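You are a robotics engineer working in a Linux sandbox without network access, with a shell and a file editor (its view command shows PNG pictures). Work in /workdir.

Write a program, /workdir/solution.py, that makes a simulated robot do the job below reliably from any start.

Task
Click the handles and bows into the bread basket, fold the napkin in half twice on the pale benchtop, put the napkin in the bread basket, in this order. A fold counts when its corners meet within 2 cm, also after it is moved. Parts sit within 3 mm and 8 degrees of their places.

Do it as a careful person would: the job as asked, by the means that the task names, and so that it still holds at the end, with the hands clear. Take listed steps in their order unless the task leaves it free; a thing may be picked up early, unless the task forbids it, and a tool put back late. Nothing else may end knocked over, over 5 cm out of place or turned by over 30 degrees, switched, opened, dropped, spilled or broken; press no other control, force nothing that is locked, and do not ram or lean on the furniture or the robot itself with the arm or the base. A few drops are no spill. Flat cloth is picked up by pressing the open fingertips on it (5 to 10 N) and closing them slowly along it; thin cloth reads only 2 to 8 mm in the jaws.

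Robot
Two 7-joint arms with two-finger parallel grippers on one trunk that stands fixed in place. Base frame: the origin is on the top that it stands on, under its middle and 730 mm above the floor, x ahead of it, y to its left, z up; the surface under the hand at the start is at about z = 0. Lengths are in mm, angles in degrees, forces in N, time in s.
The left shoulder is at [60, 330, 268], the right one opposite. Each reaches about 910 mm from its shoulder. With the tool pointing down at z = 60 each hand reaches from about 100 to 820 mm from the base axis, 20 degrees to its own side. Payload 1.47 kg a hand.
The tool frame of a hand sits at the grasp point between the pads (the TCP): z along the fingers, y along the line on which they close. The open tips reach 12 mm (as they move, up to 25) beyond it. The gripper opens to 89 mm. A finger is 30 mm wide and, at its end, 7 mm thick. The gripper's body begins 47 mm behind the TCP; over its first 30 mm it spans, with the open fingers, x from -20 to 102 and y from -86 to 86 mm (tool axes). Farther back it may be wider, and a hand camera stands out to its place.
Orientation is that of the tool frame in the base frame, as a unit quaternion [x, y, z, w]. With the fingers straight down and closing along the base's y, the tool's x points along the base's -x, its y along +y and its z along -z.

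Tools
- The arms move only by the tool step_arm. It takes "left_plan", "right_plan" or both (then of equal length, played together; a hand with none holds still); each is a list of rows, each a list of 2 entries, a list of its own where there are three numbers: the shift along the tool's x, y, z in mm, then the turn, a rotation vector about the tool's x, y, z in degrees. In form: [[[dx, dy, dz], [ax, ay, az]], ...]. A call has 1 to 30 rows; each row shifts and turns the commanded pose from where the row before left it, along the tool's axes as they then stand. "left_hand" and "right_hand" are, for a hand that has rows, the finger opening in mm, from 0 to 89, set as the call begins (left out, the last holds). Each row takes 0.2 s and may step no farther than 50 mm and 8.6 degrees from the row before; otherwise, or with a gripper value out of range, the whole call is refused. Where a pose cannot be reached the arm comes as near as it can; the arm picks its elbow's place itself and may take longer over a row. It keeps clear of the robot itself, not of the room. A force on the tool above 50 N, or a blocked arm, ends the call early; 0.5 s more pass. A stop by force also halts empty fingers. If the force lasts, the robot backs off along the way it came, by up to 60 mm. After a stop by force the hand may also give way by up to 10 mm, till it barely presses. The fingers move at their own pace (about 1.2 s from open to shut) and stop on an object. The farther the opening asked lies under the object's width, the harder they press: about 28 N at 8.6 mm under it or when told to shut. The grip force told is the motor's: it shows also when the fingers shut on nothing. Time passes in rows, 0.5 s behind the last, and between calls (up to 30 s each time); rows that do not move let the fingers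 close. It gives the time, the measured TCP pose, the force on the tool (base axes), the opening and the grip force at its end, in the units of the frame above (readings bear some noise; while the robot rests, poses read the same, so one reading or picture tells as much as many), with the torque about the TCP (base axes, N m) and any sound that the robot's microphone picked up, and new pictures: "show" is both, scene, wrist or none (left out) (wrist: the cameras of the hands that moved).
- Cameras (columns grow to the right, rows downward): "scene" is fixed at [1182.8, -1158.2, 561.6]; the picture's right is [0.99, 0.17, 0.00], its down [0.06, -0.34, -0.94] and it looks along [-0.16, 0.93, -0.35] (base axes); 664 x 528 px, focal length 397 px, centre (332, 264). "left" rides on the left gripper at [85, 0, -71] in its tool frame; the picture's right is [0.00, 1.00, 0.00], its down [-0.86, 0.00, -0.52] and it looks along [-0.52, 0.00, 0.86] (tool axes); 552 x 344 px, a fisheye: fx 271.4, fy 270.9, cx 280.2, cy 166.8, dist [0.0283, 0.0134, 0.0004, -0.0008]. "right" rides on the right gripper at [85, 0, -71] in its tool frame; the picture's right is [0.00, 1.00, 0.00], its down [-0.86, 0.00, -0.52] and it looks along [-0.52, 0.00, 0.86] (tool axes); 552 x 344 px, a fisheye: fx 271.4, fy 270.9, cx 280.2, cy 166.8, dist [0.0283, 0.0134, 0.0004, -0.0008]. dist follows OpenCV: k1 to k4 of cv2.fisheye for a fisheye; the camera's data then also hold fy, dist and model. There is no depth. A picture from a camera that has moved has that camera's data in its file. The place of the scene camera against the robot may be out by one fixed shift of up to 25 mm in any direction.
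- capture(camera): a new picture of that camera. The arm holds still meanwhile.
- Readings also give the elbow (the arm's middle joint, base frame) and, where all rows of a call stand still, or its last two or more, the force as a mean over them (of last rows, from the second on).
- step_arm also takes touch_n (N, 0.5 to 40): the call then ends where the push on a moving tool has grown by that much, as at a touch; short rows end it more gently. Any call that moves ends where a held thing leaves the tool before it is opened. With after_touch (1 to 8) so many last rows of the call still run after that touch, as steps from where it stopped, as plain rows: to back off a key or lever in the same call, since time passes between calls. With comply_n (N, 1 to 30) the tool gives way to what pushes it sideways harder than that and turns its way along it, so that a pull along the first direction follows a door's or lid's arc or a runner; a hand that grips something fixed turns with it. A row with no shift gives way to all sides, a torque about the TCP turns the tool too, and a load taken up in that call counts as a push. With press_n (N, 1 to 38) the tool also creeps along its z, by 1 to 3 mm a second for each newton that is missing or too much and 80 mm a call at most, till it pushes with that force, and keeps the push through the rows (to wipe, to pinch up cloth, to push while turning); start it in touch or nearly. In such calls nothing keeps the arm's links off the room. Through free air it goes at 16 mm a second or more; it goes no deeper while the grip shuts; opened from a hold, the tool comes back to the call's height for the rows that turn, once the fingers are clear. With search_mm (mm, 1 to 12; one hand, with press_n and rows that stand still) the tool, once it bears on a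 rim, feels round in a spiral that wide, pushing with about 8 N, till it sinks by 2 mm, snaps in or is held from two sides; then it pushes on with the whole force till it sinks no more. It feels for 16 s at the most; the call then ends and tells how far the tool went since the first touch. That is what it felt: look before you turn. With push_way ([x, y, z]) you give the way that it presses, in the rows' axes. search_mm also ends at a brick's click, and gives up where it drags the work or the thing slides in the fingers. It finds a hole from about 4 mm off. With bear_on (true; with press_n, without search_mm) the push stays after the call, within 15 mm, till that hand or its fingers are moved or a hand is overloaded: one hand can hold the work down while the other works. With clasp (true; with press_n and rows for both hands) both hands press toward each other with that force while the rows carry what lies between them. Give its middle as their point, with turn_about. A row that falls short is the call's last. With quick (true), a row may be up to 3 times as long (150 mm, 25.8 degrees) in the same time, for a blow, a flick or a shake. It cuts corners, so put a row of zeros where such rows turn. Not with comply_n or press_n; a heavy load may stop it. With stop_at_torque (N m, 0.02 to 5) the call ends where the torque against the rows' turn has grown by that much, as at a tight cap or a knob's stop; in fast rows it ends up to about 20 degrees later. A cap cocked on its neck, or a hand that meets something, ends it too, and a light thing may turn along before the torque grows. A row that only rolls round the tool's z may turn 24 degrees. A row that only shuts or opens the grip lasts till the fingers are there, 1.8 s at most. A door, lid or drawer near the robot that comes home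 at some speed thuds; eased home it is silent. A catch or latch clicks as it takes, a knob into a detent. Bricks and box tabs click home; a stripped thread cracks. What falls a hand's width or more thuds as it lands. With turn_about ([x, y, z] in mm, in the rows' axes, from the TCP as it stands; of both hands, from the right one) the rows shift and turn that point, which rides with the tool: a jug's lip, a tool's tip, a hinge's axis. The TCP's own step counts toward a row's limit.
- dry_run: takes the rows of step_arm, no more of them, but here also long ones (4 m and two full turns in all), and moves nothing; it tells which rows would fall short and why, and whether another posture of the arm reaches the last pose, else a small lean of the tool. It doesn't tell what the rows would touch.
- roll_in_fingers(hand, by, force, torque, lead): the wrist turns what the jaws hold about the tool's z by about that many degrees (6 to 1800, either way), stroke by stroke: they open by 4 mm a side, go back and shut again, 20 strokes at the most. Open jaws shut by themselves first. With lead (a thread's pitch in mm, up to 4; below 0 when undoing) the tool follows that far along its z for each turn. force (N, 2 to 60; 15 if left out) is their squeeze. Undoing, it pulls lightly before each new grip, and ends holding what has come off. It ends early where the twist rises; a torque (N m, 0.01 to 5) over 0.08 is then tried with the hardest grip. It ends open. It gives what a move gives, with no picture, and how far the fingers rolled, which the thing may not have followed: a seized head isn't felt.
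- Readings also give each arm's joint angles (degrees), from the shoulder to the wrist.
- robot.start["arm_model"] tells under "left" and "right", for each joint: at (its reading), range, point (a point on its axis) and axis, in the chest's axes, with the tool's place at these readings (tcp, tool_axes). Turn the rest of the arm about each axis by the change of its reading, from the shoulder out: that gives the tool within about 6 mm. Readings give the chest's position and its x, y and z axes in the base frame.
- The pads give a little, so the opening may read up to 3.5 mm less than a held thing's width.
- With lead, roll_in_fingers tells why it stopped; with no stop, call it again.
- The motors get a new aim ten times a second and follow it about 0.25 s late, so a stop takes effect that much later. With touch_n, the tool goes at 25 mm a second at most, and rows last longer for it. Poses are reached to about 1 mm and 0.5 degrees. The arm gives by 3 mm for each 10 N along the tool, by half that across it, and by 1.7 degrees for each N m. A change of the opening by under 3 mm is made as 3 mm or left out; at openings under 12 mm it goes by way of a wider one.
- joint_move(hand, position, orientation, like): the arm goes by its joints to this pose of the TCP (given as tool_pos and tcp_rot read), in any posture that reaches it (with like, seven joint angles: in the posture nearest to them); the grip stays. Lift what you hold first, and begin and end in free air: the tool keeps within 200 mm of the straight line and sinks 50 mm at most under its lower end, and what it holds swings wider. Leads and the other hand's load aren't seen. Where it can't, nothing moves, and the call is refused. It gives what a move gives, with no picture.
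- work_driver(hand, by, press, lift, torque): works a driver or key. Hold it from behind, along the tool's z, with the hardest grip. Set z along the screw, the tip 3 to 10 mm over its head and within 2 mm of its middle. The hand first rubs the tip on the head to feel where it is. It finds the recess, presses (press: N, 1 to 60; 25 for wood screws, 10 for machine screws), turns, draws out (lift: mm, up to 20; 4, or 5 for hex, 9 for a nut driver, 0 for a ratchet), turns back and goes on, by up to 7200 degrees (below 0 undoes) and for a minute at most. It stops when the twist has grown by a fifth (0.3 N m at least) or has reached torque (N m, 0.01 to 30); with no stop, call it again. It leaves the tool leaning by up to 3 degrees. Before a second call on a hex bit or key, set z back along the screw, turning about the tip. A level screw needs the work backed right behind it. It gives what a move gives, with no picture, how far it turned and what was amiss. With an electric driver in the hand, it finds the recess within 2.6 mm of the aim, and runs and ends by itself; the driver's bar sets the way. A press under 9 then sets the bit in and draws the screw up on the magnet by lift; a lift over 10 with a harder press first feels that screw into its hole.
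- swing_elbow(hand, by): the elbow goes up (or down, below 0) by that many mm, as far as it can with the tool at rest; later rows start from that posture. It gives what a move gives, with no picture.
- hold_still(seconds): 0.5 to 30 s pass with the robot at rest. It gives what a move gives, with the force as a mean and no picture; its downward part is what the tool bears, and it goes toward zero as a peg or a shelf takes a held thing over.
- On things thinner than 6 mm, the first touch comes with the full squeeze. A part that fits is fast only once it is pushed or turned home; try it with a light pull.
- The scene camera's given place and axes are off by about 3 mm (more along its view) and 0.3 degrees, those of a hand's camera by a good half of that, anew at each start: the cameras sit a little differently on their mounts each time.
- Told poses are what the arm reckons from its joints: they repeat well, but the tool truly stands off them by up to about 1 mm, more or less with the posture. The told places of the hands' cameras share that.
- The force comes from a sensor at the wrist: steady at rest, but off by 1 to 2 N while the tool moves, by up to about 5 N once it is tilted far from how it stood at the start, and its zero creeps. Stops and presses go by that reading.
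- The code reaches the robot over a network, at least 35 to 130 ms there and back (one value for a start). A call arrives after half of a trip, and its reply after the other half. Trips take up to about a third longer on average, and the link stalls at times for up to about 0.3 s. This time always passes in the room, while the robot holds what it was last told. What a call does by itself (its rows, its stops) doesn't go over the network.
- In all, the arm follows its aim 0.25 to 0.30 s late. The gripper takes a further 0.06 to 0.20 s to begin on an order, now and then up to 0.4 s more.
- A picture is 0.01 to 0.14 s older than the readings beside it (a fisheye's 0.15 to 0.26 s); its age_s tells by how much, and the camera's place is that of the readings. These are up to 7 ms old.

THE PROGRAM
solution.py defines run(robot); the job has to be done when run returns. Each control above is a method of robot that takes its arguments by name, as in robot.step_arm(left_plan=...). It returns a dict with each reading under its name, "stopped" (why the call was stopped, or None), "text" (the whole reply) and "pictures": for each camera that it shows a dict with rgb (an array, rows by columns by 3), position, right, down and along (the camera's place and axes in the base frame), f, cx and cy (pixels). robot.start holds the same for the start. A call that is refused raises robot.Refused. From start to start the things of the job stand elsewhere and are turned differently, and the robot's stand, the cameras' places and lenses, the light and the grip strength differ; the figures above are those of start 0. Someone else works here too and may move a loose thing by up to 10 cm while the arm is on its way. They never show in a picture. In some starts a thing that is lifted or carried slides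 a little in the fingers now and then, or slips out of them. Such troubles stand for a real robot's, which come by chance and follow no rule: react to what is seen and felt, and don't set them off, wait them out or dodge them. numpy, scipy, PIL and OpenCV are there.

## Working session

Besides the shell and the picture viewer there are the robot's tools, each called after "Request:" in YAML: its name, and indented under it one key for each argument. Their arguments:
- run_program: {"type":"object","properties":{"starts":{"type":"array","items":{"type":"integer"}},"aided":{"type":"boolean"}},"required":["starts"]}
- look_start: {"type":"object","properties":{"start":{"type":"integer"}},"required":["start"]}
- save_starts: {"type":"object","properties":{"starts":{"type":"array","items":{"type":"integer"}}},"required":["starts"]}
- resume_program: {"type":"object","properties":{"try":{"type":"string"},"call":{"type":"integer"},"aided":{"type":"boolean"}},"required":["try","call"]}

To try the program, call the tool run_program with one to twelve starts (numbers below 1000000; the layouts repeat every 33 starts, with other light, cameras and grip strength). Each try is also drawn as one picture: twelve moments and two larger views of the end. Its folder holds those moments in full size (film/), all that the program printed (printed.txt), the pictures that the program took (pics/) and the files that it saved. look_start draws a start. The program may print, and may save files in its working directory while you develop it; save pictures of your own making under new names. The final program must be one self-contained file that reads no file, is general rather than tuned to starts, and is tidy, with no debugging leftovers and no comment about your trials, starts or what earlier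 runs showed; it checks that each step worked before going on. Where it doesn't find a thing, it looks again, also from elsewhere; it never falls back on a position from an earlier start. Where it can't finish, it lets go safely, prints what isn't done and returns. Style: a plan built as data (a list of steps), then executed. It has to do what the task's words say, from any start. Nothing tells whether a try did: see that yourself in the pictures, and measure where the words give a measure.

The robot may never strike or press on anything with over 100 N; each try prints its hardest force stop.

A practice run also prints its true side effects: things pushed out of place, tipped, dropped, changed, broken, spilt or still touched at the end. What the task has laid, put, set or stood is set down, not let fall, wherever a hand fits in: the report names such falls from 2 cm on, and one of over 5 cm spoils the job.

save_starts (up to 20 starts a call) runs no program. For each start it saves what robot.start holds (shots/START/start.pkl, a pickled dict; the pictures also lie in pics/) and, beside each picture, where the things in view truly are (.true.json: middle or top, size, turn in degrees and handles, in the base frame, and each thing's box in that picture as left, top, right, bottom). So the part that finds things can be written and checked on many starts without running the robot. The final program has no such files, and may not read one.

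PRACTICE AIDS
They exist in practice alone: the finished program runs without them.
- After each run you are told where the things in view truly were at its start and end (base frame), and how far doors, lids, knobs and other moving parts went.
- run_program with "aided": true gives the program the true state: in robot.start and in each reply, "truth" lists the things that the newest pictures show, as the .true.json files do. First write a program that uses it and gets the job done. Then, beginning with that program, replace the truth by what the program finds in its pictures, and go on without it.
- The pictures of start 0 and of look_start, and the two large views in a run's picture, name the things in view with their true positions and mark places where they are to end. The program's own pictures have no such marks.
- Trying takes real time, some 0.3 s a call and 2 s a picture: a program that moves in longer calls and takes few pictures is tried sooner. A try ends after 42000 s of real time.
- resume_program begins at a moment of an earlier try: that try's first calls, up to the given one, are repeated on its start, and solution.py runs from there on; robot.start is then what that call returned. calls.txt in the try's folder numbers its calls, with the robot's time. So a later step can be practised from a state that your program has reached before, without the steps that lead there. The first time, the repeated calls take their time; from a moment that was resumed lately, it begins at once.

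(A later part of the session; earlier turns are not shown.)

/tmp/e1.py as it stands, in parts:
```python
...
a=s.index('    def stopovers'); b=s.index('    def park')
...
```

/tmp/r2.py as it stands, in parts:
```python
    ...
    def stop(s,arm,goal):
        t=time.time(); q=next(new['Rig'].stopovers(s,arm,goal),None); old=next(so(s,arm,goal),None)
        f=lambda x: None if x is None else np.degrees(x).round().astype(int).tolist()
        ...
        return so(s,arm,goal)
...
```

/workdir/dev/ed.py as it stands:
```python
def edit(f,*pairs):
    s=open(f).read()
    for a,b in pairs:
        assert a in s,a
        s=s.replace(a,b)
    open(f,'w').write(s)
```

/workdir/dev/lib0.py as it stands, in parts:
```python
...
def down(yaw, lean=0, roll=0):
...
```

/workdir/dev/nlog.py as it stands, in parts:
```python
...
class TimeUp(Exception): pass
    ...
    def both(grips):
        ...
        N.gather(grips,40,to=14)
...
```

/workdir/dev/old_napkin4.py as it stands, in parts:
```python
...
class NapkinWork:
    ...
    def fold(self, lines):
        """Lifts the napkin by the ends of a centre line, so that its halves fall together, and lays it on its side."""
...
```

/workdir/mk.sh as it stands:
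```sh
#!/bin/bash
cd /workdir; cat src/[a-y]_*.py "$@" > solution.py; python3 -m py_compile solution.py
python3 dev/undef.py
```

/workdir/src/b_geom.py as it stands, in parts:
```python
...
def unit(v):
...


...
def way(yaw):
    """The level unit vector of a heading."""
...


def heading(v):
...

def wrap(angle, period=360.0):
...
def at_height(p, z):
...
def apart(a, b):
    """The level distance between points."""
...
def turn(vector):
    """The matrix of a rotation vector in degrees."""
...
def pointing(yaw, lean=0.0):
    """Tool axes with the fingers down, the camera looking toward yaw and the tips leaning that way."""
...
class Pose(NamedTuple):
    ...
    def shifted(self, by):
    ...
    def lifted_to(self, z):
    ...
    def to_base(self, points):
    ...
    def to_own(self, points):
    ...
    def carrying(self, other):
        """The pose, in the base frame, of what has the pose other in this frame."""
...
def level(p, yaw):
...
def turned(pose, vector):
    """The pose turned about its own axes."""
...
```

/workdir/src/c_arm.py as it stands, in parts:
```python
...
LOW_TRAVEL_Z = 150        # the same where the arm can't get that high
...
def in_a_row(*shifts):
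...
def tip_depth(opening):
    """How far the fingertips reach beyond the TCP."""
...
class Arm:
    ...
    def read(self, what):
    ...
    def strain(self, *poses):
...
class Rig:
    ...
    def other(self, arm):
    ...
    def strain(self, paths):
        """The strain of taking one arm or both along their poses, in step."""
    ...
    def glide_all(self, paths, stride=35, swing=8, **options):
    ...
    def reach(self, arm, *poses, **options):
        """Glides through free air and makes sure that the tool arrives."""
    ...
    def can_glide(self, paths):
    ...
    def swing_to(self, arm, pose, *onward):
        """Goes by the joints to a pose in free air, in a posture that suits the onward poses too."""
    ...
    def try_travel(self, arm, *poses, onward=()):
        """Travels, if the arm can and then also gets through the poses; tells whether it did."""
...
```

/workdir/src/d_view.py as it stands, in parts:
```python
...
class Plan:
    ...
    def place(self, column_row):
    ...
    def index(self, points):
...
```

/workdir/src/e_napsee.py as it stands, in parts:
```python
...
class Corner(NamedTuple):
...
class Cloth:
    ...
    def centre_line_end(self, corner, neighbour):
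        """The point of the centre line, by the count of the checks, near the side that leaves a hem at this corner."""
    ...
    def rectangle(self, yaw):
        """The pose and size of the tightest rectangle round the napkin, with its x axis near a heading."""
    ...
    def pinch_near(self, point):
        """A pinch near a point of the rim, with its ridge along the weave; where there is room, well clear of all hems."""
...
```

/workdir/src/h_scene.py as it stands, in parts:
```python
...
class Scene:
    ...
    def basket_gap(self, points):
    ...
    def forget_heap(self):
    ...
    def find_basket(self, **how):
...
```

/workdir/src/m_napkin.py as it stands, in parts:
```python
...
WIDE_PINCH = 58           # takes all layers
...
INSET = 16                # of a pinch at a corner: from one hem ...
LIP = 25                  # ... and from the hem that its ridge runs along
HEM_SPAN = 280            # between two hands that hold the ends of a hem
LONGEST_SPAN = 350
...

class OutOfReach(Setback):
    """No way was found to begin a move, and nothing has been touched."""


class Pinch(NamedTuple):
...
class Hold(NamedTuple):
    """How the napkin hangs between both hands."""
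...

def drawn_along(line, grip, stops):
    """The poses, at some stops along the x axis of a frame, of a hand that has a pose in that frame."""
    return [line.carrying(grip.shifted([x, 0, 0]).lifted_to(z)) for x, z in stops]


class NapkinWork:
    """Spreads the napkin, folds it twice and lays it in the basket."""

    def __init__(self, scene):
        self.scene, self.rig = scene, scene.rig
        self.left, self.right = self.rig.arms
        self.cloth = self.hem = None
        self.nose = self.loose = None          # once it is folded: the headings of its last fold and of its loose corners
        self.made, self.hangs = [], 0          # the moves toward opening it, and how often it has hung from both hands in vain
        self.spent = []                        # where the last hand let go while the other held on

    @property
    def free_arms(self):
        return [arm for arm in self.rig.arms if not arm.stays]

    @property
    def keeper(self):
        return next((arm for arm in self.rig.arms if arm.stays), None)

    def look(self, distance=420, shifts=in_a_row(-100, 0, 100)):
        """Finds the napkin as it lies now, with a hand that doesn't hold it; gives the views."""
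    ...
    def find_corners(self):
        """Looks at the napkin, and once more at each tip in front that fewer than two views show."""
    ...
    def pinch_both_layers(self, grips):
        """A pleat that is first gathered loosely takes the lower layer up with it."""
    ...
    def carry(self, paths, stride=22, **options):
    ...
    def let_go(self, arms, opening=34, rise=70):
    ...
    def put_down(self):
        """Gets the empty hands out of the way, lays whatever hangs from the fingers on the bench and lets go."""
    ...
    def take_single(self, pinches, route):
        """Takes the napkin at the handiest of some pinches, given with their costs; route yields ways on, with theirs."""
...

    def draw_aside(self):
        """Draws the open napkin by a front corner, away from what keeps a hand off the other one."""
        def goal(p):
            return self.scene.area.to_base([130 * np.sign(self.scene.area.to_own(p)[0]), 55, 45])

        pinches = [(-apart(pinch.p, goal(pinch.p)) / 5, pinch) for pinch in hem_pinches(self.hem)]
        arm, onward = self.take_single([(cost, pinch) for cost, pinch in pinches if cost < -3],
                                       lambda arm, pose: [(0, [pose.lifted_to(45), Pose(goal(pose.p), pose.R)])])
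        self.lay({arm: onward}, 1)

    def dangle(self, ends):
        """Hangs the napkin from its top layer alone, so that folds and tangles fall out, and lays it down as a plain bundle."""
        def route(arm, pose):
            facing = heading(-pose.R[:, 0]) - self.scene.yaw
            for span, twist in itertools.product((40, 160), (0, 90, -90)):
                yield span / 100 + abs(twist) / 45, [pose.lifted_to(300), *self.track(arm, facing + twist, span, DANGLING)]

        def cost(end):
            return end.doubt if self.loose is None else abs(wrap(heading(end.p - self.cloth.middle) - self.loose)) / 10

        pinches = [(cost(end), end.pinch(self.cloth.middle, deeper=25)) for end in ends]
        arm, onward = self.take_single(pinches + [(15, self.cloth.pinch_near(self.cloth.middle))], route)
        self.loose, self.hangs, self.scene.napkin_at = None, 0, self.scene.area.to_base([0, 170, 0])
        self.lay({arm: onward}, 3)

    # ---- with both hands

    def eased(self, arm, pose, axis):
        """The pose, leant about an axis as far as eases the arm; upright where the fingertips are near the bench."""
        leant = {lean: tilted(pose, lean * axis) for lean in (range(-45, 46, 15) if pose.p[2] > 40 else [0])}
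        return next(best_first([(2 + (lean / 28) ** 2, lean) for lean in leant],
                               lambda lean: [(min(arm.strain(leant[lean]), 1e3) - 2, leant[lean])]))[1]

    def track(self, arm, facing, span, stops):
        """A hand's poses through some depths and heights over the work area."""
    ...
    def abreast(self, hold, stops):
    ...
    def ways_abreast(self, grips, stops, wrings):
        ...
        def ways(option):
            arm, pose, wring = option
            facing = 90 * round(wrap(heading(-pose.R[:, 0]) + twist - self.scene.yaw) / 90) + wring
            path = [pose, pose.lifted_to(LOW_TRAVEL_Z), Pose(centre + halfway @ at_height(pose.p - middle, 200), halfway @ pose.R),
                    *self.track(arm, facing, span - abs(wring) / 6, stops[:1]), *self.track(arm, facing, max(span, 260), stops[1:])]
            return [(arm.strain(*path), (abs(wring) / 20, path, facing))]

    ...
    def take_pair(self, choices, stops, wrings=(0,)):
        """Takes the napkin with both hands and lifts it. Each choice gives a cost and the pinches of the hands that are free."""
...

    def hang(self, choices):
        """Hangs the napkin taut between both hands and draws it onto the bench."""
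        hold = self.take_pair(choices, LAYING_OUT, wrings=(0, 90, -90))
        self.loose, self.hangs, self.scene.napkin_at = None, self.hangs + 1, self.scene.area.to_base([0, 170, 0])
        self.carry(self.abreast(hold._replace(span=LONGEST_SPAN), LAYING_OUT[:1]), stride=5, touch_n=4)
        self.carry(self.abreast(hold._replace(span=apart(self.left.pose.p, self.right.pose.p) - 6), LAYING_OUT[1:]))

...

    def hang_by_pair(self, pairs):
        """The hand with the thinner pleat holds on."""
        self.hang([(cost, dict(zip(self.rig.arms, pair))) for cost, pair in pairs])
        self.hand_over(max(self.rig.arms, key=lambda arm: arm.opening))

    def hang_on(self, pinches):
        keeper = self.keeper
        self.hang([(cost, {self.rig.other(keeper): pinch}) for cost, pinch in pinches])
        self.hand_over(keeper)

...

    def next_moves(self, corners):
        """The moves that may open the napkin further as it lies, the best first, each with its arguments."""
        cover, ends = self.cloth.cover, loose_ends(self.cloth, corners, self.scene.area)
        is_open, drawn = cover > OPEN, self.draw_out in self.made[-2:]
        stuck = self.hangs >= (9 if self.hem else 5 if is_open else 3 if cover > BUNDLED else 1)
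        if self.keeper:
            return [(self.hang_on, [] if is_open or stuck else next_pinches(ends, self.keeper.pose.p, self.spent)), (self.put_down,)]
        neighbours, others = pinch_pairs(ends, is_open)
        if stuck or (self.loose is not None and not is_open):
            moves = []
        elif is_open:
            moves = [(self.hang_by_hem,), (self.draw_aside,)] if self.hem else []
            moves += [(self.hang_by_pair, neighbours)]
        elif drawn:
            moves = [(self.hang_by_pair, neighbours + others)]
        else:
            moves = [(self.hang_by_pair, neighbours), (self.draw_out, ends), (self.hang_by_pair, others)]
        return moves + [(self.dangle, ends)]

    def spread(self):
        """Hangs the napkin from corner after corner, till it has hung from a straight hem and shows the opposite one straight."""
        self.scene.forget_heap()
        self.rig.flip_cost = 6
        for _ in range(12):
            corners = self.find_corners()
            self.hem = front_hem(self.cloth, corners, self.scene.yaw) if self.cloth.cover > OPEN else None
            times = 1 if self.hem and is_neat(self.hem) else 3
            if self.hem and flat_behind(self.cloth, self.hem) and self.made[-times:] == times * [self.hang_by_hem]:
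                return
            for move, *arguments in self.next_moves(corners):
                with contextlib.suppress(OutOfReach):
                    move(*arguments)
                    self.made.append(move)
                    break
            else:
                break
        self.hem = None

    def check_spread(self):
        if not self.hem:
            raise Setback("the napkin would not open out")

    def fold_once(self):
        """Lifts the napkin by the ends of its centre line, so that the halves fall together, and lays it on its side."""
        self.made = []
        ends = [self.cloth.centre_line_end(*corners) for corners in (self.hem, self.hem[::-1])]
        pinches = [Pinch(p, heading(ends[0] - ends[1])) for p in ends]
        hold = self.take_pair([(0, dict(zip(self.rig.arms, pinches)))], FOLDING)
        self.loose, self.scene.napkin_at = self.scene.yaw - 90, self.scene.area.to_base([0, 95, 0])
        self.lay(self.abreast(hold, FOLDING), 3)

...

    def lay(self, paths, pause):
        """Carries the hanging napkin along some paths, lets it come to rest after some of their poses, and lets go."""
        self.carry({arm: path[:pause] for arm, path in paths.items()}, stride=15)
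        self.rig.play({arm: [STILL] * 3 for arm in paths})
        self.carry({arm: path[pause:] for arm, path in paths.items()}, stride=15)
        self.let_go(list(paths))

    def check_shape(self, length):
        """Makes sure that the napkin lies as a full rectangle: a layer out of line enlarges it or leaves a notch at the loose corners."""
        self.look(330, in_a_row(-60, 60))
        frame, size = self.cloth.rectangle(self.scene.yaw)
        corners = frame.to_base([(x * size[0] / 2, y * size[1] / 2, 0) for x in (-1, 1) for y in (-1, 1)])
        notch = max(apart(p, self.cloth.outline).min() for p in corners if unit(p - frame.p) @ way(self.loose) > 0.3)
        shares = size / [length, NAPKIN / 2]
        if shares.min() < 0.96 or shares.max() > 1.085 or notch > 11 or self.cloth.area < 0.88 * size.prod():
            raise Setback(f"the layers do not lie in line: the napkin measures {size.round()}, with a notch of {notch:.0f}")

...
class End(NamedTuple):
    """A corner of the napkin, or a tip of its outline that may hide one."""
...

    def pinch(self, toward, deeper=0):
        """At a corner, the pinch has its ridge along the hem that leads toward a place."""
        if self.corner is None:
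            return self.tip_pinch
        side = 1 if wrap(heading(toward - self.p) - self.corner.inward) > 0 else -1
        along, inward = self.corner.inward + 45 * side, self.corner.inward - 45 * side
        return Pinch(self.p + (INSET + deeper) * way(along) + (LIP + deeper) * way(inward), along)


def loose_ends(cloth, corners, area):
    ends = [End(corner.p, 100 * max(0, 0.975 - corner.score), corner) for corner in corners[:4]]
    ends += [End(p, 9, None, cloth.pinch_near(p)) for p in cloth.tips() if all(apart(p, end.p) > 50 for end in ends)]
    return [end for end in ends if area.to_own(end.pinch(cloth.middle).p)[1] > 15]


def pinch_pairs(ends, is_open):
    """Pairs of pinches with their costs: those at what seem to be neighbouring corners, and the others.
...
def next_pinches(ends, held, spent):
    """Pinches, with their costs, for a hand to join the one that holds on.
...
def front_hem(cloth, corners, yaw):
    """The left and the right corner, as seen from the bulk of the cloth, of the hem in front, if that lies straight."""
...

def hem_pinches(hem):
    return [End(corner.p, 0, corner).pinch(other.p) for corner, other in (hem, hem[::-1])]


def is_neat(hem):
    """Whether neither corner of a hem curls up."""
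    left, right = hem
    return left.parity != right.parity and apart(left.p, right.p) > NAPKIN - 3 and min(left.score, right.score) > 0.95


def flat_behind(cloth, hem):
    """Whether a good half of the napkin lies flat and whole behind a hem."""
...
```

View /workdir/v/s3.png

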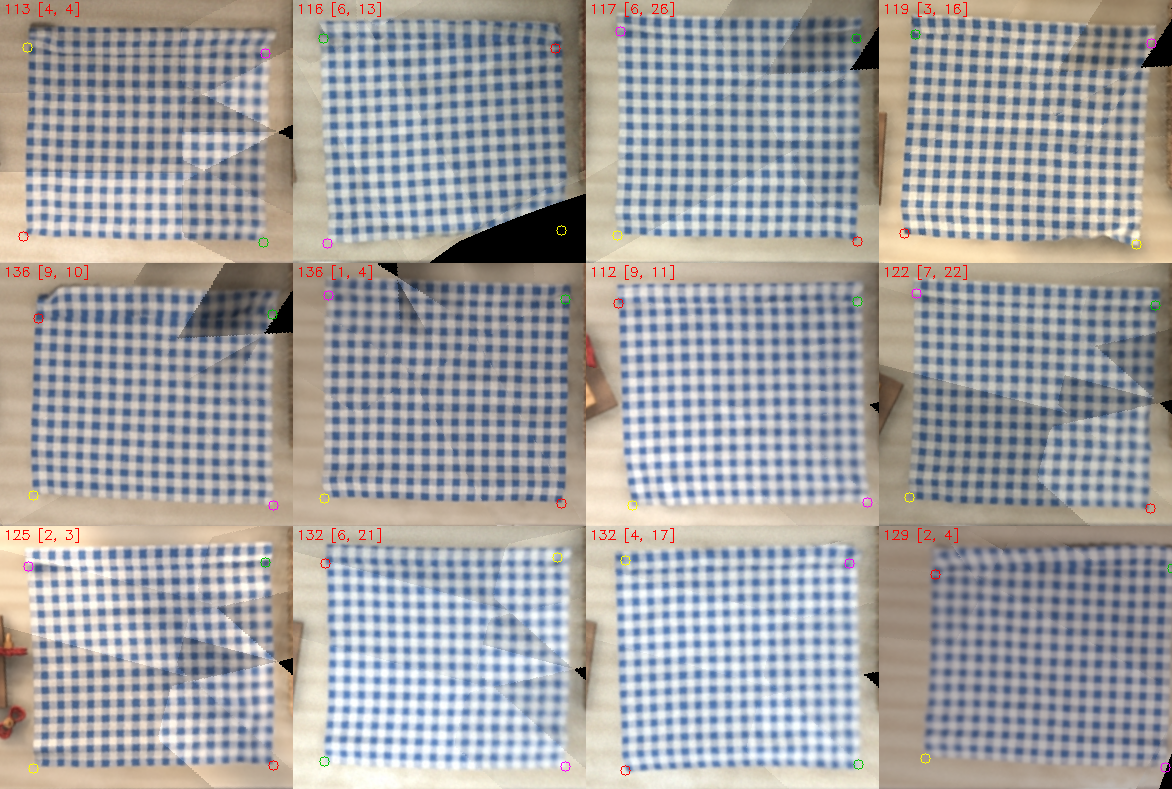

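```bash
cd /workdir && cp src/m_napkin.py dev/old_napkin8.py && python3 - <<'E'
exec(open('dev/ed.py').read())
f='src/m_napkin.py'; s=open(f).read()
def cut(a,b,new):
    global s
    i=s.index(a); j=s.index(b,i); s=s[:i]+new+s[j:]
cut('HEM_SPAN = 280','class OutOfReach','''BROAD_LIP = 52            # leaves the corner flat, and a cuff that is heavy enough to fall open again
HEM_SPAN = 280            # between two hands that hold the ends of a hem
LONGEST_SPAN = 350
OPEN, TANGLED = 0.68, 0.28     # shares of its area that the napkin covers: at least, when it lies open, and at most, when tangled
# Ways of the hands, as depths from the bench's edge and heights. Drawn over the edge, a hem can't tuck under.
LAYING_OUT = [(130, 300), (70, 380), (-25, 350), (-25, 230), (90, 195), (240, 115), (287, 50)]
DANGLING = [(130, 370), (60, 370), (60, 320), (220, 160), (310, 50)]
FOLDING = [(90, 200), (-25, 195), (-25, 132), (45, 118), (140, 52), (160, 36)]
# A way through the basket, as distances from its middle and heights.
OVER_THE_RIM = [(-160, 215), (-160, 150), (-90, 135), (-10, 105), (35, 55), (52, 40)]


''')
cut('def drawn_along','class NapkinWork','')
cut("        self.nose = self.loose = None","    @property\n    def free_arms",'''        self.loose = None                      # once it is folded: the heading of its loose corners
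        self.made = []                         # the moves toward opening it, since it was last folded or shaken out
        self.spent = []                        # where the last hand let go while the other held on

''')
cut('    def draw_aside(self):','    # ---- with both hands','''    def draw_aside(self, corners):
        """Draws the open napkin by a front corner, away from what keeps a hand off the other one."""
        area = self.scene.area

        def goal(p):
            return area.to_base([135 * np.sign(area.to_own(p)[0]), 55, 45])

        pinches = [End(corner.p, 0, corner).pinch(corner.p - 100 * np.sign(area.to_own(corner.p)[0]) * area.R[:, 0])
                   for corner in corners if corner.score > 0.94 and area.to_own(corner.p)[1] < 90]
        pinches = [(-apart(pinch.p, goal(pinch.p)) / 5, pinch) for pinch in pinches if abs(area.to_own(pinch.p)[0]) < 115]
        arm, onward = self.take_single(pinches, lambda arm, pose: [(0, [pose.lifted_to(45), Pose(goal(pose.p), pose.R)])])
        self.lay({arm: onward}, 1)

    def dangle(self, ends):
        """Hangs the napkin from its top layer alone, so that tangles fall out, draws it out on the bench and holds on."""
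        def route(arm, pose):
            facing = heading(-pose.R[:, 0]) - self.scene.yaw
            for span, twist in itertools.product((200, 40), (0, 90, -90)):
                yield (200 - span) / 100 + abs(twist) / 45, [pose.lifted_to(300), *self.track(arm, facing + twist, -span / 2, DANGLING[:3]),
                                                             *self.track(arm, facing + twist, span, DANGLING[3:])]

        def cost(end):
            return end.doubt if self.loose is None else abs(wrap(heading(end.p - self.cloth.middle) - self.loose)) / 10

        pinches = [(cost(end), end.pinch(self.cloth.middle, 25, 25)) for end in ends]
        arm, onward = self.take_single(pinches + [(15, self.cloth.pinch_near(self.cloth.middle))], route)
        self.loose, self.made, self.scene.napkin_at = None, [], self.scene.area.to_base([0, 170, 0])
        self.carry({arm: onward}, stride=18)
        arm.stays, self.spent = True, []

    def peel(self, end):
        """Lifts the top corner off the folded napkin, turning it as a page; gives a pinch for the corner that it has bared."""
        area = self.scene.area
        side = np.sign(area.R[:, 0] @ (end.p - self.cloth.middle))
        pinch = end.pinch(end.p - 100 * side * area.R[:, 0], 8, 8)

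        def route(arm, pose):
            if arm.side != side and side * pose.R[:, 0] @ area.R[:, 0] > 0:
                yield 0, [pose.lifted_to(70), *(Pose(at_height(pose.p + share * area.R @ [-103 * side, 80, 0], 70),
                                                     turn([0, 0, 142 * side * share]) @ pose.R) for share in (0.5, 1))]

        arm, onward = self.take_single([(0, pinch)], route)
        self.loose = None
        self.carry({arm: onward})
        arm.stays = True
        return pinch

''')
cut("                    *self.track(arm, facing, span - abs(wring) / 6, stops[:1]), *self","            return [(arm.strain(*path)","                    *self.track(arm, facing, span - abs(wring) / 6, stops[:1]), *self.track(arm, facing, max(span, 260), stops[1:])]\n")
cut('    def hang(self, choices):','    def hang_by_pair','''    def draw_taut(self, hold, stop, span, stride):
        """Draws the hands apart, to a span at the most, till the napkin pulls; gives the hold as it is then."""
        self.carry(self.abreast(hold._replace(span=span), [stop]), stride=stride, touch_n=4)
        return hold._replace(span=(self.left.pose.p - self.right.pose.p) @ self.scene.area.R[:, 0])

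    def hang(self, choices, lip=LIP):
        """Hangs the napkin taut between both hands and draws it onto the bench."""
        stops = [(depth - (lip - LIP) * (depth > 200), z) for depth, z in LAYING_OUT]
        hold = self.take_pair(choices, stops, wrings=(0, 90, -90))
        self.loose, self.scene.napkin_at = None, self.scene.area.to_base([0, 170, 0])
        hold = self.draw_taut(hold, stops[0], LONGEST_SPAN, stride=5)
        self.carry(self.abreast(hold._replace(span=hold.span - 6), stops[1:]))

    def hang_by_hem(self, hem):
        pinches = [End(corner.p, 0, corner).pinch(other.p, lip=BROAD_LIP - LIP) for corner, other in (hem, hem[::-1])]
        self.hang([(0, dict(zip(self.rig.arms, pinches)))], BROAD_LIP)
        self.let_go(self.rig.arms, 45)

    def unfold(self):
        """Hangs the folded napkin from two neighbouring corners of its top layers."""
        corners = self.loose_corners()
        if len(corners) == 2:
            return self.hang_by_hem(corners)
        pinch = self.peel(End(corners[0].p, 0, corners[0]))
        with contextlib.suppress(OutOfReach):
            self.hang([(0, {self.rig.other(self.keeper): pinch})])
        self.put_down()

''')
cut('    def next_moves(self, corners):','    def check_spread','''    def next_moves(self, corners):
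        """The moves that may open the napkin further as it lies, the best first, each with its arguments."""
        cover, ends = self.cloth.cover, loose_ends(self.cloth, corners, self.scene.area)
        hangs = [move for move in self.made if move in (self.hang_by_hem, self.hang_by_pair, self.hang_by_side, self.hang_on)]
        is_open = cover > OPEN
        stuck = len(hangs) >= (12 if is_open else 6 if cover > TANGLED else 1)
        if self.keeper:
            return [(self.hang_on, [] if is_open or stuck else next_pinches(ends, self.keeper.pose.p, self.spent)), (self.put_down,)]
        neighbours, others = pinch_pairs(ends, is_open)
        if stuck:
            moves = []
        elif is_open:
            in_vain = len(hangs) > 2 and {self.hang_on, self.hang_by_side}.isdisjoint(hangs[-2:])
            cuffed = in_vain and not (self.hem and flat_behind(self.cloth, self.hem))
            moves = [(self.hang_by_side, neighbours)] * cuffed + [(self.hang_by_hem, self.hem)] * bool(self.hem)
            moves += [(self.draw_aside, corners)] * (self.draw_aside not in self.made[-2:]) + [(self.hang_by_pair, neighbours + others)]
        elif self.loose is not None:
            moves = [(self.unfold,)] * int(self.scene.basket_gap(self.cloth.middle) > 0)
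        elif self.draw_out in self.made[-2:]:
            moves = [(self.hang_by_pair, neighbours + others)]
        else:
            moves = [(self.hang_by_pair, neighbours), (self.draw_out, ends), (self.hang_by_pair, others)]
        return moves + [(self.dangle, ends)]

    def spread(self):
        """Hangs the napkin from corner after corner, till it has hung from a straight hem and shows the opposite one straight."""
        self.scene.forget_heap()
        self.rig.flip_cost = 6
        for _ in range(12):
            corners = self.find_corners()
            self.hem = front_hem(self.cloth, corners, self.scene.yaw) if self.cloth.cover > OPEN else None
            times = 1 if self.hem and is_neat(self.hem) else 3
            if self.hem and flat_behind(self.cloth, self.hem) and self.made[-times:] == times * [self.hang_by_hem]:
                return
            for move, *arguments in self.next_moves(corners):
                with contextlib.suppress(OutOfReach):
                    move(*arguments)
                    self.made.append(move)
                    break
            else:
                break
        self.hem = None

''')
s=s.replace('''    def hang_on(self, pinches):''','''    def hang_by_side(self, pairs):
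        """A cuff along a side falls out only once that side hangs down."""
        self.hang_by_pair([(cost, (a, b)) for cost, (a, b) in pairs if abs(wrap(heading(a.p - b.p) - self.scene.yaw, 180)) > 50])

    def hang_on(self, pinches):''')
cut('    def fold_once(self):','    def lay(self','''    def fold(self, hold):
        """Draws the line that the napkin hangs from taut, so that the halves fall flat together, and lays them on their side."""
        self.scene.napkin_at = self.scene.area.to_base([0, 95, 0])
        self.lay(self.abreast(self.draw_taut(hold, FOLDING[0], hold.span + 16, stride=1), FOLDING[1:]), 2)

    def fold_once(self):
        """Lifts the napkin by the ends of its centre line."""
        self.made = []
        ends = [self.cloth.centre_line_end(*corners) for corners in (self.hem, self.hem[::-1])]
        pinches = [Pinch(p, heading(ends[0] - ends[1])) for p in ends]
        hold = self.take_pair([(0, dict(zip(self.rig.arms, pinches)))], FOLDING)
        self.loose = self.scene.yaw - 90
        self.fold(hold)

    def way_across(self, middle, hold, arm, front):
        """How a hand comes to a line across the strip, lifts it by that and turns abreast of the other hand."""
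        side = -1 if arm is front else 1
        grip = Pose(np.array([0, side * hold.span / 2, tip_depth(40)]), pointing(-90 * side))
        pose, halfway = middle.carrying(grip), turned(middle, [0, 0, 45 * front.side]).carrying(grip)
        return [pose.shifted(100 * arm.side * middle.R[:, 0] + 20 * pose.R[:, 0]).lifted_to(LOW_TRAVEL_Z), pose.lifted_to(85), pose,
                *(stop if arm.strain(stop) < 8 else self.eased(arm, stop, stop.R[:, 0]) for stop in (pose.lifted_to(195), halfway.lifted_to(200))),
                *self.track(arm, hold.facings[arm], hold.span, FOLDING)]

    def stand_across(self, middle, hold):
        """Brings both hands to either side of a line across the strip; gives the one in front, and a way on for both."""
        rig = self.rig
        for front, back in itertools.permutations(rig.arms):
            paths = {arm: self.way_across(middle, hold, arm, front) for arm in rig.arms}
            with contextlib.suppress(Setback):
                if np.isfinite(rig.strain(paths)) and rig.try_travel(front, paths[front][0], onward=paths[front]):
                    rig.reach(front, paths[front][0])
                    rig.swing_to(back, *paths[back])
                    if rig.can_glide(paths):
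                        return front, paths
        raise OutOfReach("the two hands do not get at the strip")

    def fold_again(self):
        """The same across the middle of the strip."""
        rig = self.rig
        strip, size = self.cloth.rectangle(self.scene.yaw)
        hems, crease = (self.cloth.halfway(strip.to_base([0, side * (size[1] / 2 - 25), 0]), heading(strip.R[:, 0])) for side in (-1, 1))
        hold = Hold({self.left: 180, self.right: 0}, size[1] - 23)
        front, paths = self.stand_across(level(at_height((hems + crease) / 2, 0), heading(crease - hems) - 90), hold)
        rig.glide_all({arm: [path[1], path[2].lifted_to(45)] for arm, path in paths.items()}, opening=40)
        self.pinch_both_layers({arm: path[2] for arm, path in paths.items()})
        self.carry({arm: path[3:6] for arm, path in paths.items()}, stride=15)
        self.loose = self.scene.yaw - 90 + 45 * front.side
        self.fold(hold)
        rig.glide_all({arm: [arm.pose.shifted(60 * arm.side * self.scene.area.R[:, 0]).lifted_to(LOW_TRAVEL_Z)] for arm in paths})

    def put_in_basket(self):
        """Takes the folded napkin by its last fold and draws it into the basket over the front rim."""
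        self.scene.find_basket()
        self.look(330, in_a_row(-60, 60))
        square, size = self.cloth.rectangle(self.scene.yaw + 90)
        line = self.scene.basket.carrying(level([0, 0, 0], 90))
        pinch = Pinch(square.to_base([size[0] / 2 - 27, 0, 0]), heading(square.R[:, 1]), WIDE_PINCH)

        def route(arm, pose):
            grip = Pose(np.zeros(3), square.R.T @ pose.R)
            yield 0, [pose.lifted_to(190), *(line.carrying(grip.shifted([x, 0, z] - 15 * grip.R[:, 0])) for x, z in OVER_THE_RIM)]

        arm, onward = self.take_single([(0, pinch)], route)
        self.scene.napkin_at = line.p
        self.lay({arm: onward}, 3)

''')
cut('    def check_shape(self, length):','        shares = ','''    def loose_corners(self):
        """Of the rectangle that the folded napkin fills; the left one first."""
        frame, size = self.cloth.rectangle(self.scene.yaw)
        outward = [np.array([x, y, 0]) for x in (1, -1) for y in (-1, 1)]
        return [Corner(frame.to_base(out * at_height(size, 0) / 2), heading(-frame.R @ out), 0, 1)
                for out in outward if unit(frame.R @ out) @ way(self.loose) > 0.6]

    def check_shape(self, length):
        """Makes sure that the napkin lies as a full rectangle: a layer out of line enlarges it or leaves a notch at the loose corners."""
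        self.look(330, in_a_row(-60, 60))
        size = self.cloth.rectangle(self.scene.yaw)[1]
        notch = max(apart(corner.p, self.cloth.outline).min() for corner in self.loose_corners())
''')
s=s.replace('def pinch(self, toward, deeper=0):','def pinch(self, toward, inset=0, lip=0):').replace("(INSET + deeper) * way(along) + (LIP + deeper) * way(inward)","(INSET + inset) * way(along) + (LIP + lip) * way(inward)")
s=s.replace('''"""At a corner, the pinch has its ridge along the hem that leads toward a place."""''','''"""At a corner, the pinch has its ridge along the hem that leads toward a place; it may lie farther in than usual."""''')
cut('def hem_pinches','def is_neat','')
open(f,'w').write(s)
E
sed -n 1,113p src/b_geom.py | grep -n "def at_height" -A4; grep -n "def wrap" -A4 src/b_geom.py; grep -n "def turned" -A4 src/b_geom.py; grep -n "hangs\|self.nose\|hem_pinches\|drawn_along" src/*.py; ./mk.sh | grep -v "DUPL"
```

```text
32:def at_height(p, z):
33-    return np.array([p[0], p[1], z], float)
34-
35-
36-def apart(a, b):
28:def wrap(angle, period=360.0):
29-    return (angle + period / 2) % period - period / 2
30-
31-
32-def at_height(p, z):
88:def turned(pose, vector):
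89-    """The pose turned about its own axes."""
90-    return Pose(pose.p, pose.R @ turn(vector))
91-
92-
src/m_napkin.py:34:    """How the napkin hangs between both hands."""
src/m_napkin.py:137:        """Gets the empty hands out of the way, lays whatever hangs from the fingers on the bench and lets go."""
src/m_napkin.py:345:        """A cuff along a side falls out only once that side hangs down."""
src/m_napkin.py:363:        hangs = [move for move in self.made if move in (self.hang_by_hem, self.hang_by_pair, self.hang_by_side, self.hang_on)]
src/m_napkin.py:365:        stuck = len(hangs) >= (12 if is_open else 6 if cover > TANGLED else 1)
src/m_napkin.py:372:            in_vain = len(hangs) > 2 and {self.hang_on, self.hang_by_side}.isdisjoint(hangs[-2:])
src/m_napkin.py:408:        """Draws the line that the napkin hangs from taut, so that the halves fall flat together, and lays them on their side."""
checked
```

```bash
cd /workdir && python3 - <<'E'
f='src/m_napkin.py'; s=open(f).read()
def cut(a,b,new):
    global s
    i=s.index(a); j=s.index(b,i); s=s[:i]+new+s[j:]
cut('    def peel(self, end):','        def route(arm, pose):\n            if arm.side != side','''    def peel(self, corner):
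        """Lifts the top corner off the folded napkin, turning it as a page; gives a pinch for the corner that it has bared."""
        area = self.scene.area
        side = np.sign(area.R[:, 0] @ (corner.p - self.cloth.middle))
        pinch = corner_pinch(corner, corner.p - side * area.R[:, 0], INSET + 3, BROAD_LIP)

''')
cut('    def hang_by_hem(self, hem):','    def hang_by_pair','''    def hang_by_hem(self, hem):
        pinches = [corner_pinch(corner, other.p, INSET, BROAD_LIP) for corner, other in (hem, hem[::-1])]
        self.hang([(0, dict(zip(self.rig.arms, pinches)))], BROAD_LIP)
        self.let_go(self.rig.arms, 45)

    def unfold(self, corners):
        """Hangs the folded napkin from two neighbouring corners of its top layers."""
        if len(corners) == 2:
            self.hang_by_hem(corners)
        else:
            pinch = self.peel(corners[0])
            with contextlib.suppress(OutOfReach):
                self.hang([(0, {self.rig.other(self.keeper): pinch})], BROAD_LIP)
            self.put_down()

''')
cut('        neighbours, others = pinch_pairs(ends, is_open)\n','    def spread','''        neighbours, others = pinch_pairs(ends, is_open)
        if stuck:
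            moves = []
        elif is_open:
            promising = self.hem and (flat_behind(self.cloth, self.hem) or hangs[-1:] != [self.hang_by_hem])
            moves = [(promising, self.hang_by_hem, self.hem),
                     (self.draw_aside not in self.made[-2:], self.draw_aside, corners),
                     (len(hangs) > 2 and {self.hang_on, self.hang_by_side}.isdisjoint(hangs[-2:]), self.hang_by_side, neighbours),
                     (self.hem, self.hang_by_hem, self.hem),
                     (True, self.hang_by_pair, neighbours + others)]
        elif self.loose is not None:
            moves = [(self.scene.basket_gap(self.cloth.middle) > 0, self.unfold, self.loose_corners())]
        else:
            moves = [(True, self.hang_by_pair, neighbours),
                     (self.draw_out not in self.made[-2:], self.draw_out, ends),
                     (True, self.hang_by_pair, others)]
        return [move for fitting, *move in moves if fitting] + [(self.dangle, ends)]

''')
s=s.replace('''            times = 1 if self.hem and is_neat(self.hem) else 3
            if self.hem and flat_behind(self.cloth, self.hem) and self.made[-times:] == times * [self.hang_by_hem]:
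''','''            straight = len(list(itertools.takewhile((self.hang_by_hem, self.unfold).__contains__, self.made[::-1])))
            if self.hem and flat_behind(self.cloth, self.hem) and straight >= (1 if is_neat(self.hem) else 3):
''')
s=s.replace('''            straight = len(list(itertools.takewhile((self.hang_by_hem, self.unfold).__contains__, self.made[::-1])))
            if self.hem and flat_behind(self.cloth, self.hem) and straight >= (1 if is_neat(self.hem) else 3):
''','''            straight = [move in (self.hang_by_hem, self.unfold) for move in [None] + self.made]
            if self.hem and flat_behind(self.cloth, self.hem) and all(straight[-1 if is_neat(self.hem) else -3:]):
''')
cut('    def pinch(self, toward, inset=0','def loose_ends','''    def pinch(self, toward, deeper=0):
        return corner_pinch(self.corner, toward, INSET + deeper, LIP + deeper) if self.corner else self.tip_pinch


def corner_pinch(corner, toward, inset=INSET, lip=LIP):
    """The pinch has its ridge along the hem that leads toward a place."""
    side = 1 if wrap(heading(toward - corner.p) - corner.inward) > 0 else -1
    along, inward = corner.inward + 45 * side, corner.inward - 45 * side
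    return Pinch(corner.p + inset * way(along) + lip * way(inward), along)


''')
s=s.replace("end.pinch(self.cloth.middle, 25, 25)","end.pinch(self.cloth.middle, deeper=25)")
s=s.replace("[End(corner.p, 0, corner).pinch(corner.p - 100 * np.sign(area.to_own(corner.p)[0]) * area.R[:, 0])","[corner_pinch(corner, corner.p - np.sign(area.to_own(corner.p)[0]) * area.R[:, 0])")
open(f,'w').write(s)
E
cat dev/g5.py; cat dev/plog.py | head -30; cat dev/dbg.py | grep -n "^def \|^class "
```

```text
@logged
def run(robot):
    global N_
    rig=Rig(robot); sc=Scene(rig); W=PartsWork(sc); N=N_=NapkinWork(sc); napkin_log(N); TAG[0]='survey'; sc.survey(); TAG[0]='v'
    sc.filled=list(SEATS); sc.racked=[]; sc.mark(); limit(rig,820)
    v=int(round(abs(robot.start['left_tool_pos'][0])*10))%3==0; print('lead' if v else 'both',ints(rig.bench.to_own([a.base for a in rig.arms])))
    if v: lead(N)
    plan=make_plan(sc,W,N)[6:]; plan=plan[:1]+[lenient(s) for s in plan[1:]]
    while not execute(rig,plan) and rig.reply['t']<600: print('AGAIN')
# ---- dev logging for real-scene runs
import sys
TRUTH={}
def _see(self,arm):
    r=self.robot.capture(camera=arm.name); self.truth=r.get('truth') or []; self.pic=r['pictures'][arm.name]
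    for n in {t['name'] for t in self.truth}: TRUTH[n]=[t for t in self.truth if t['name']==n]
    LOG.append(dict(tag=TAG[0],pic=self.pic,truth=self.truth,t=self.reply['t'],bench=tuple(self.bench) if self.bench else None,o=arm.opening,arm=arm.name,tool=tuple(arm.pose),mount=tuple(arm.mount)))
    return View(self.pic,arm.opening,arm.mount)
Rig.see=_see; TAG=['']; OUT={}
def I(v): return str(np.round(v).astype(int).tolist()).replace(' ','')
def F(v): return str(np.round(np.asarray(v,float),1).tolist()).replace(' ','')
def err(name,pose,period=360):
    ts=[t for t in TRUTH.get(name,[]) if 'centre' in t]
    if not ts: return '?'
    t=min(ts,key=lambda t:apart(t['centre'],pose.p)); return F(pose.to_own(t['centre'])[:2])+'y%.1f'%wrap(t['yaw']-heading(pose.R[:,0]),period)
def berr(b):
    ts=TRUTH.get('twine bow',[])
    if not ts: return '?'
    c=b.to_base([0,0,-9.5]); t=min(ts,key=lambda t:norm(t['centre']-c))
    return 't%.0f(%d) d%s y%.0f'%(tilt(b.R[:,2]),t['tilt'],F(t['centre']-c),wrap(t['yaw']-heading(b.R[:,0]),180))
CALLS=[]
class Recorder:
    def __init__(self,robot): self.robot,self.start,self.Refused=robot,robot.start,robot.Refused
    def __getattr__(self,name):
        def f(**a):
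            try: r=getattr(self.robot,name)(**a)
            except self.Refused as e: CALLS.append((name,a,str(e))); raise
            CALLS.append((name,a,r)); return r
        return f
def logged(fn):
4:def extra(l):
6:def say(arm,tag=''):
9:def true_bench(truth):
12:def find(truth,name): return [t for t in truth if t['name']==name]
13:def true_basket(truth):
16:def nap(rig,cam='scene',tag='',quiet=False):
23:def lookdown(rig,target,h=430,arms=None,alone=True):
32:def resumed(robot,bench=None):
41:def hook(rig):
46:def keep(rig,tag,**kw):
48:def tc(rig,tag=None):
53:def _loud(self,control,**a):
58:def guarded(fn):
64:def cs(rig,tag,cam='left'):
```

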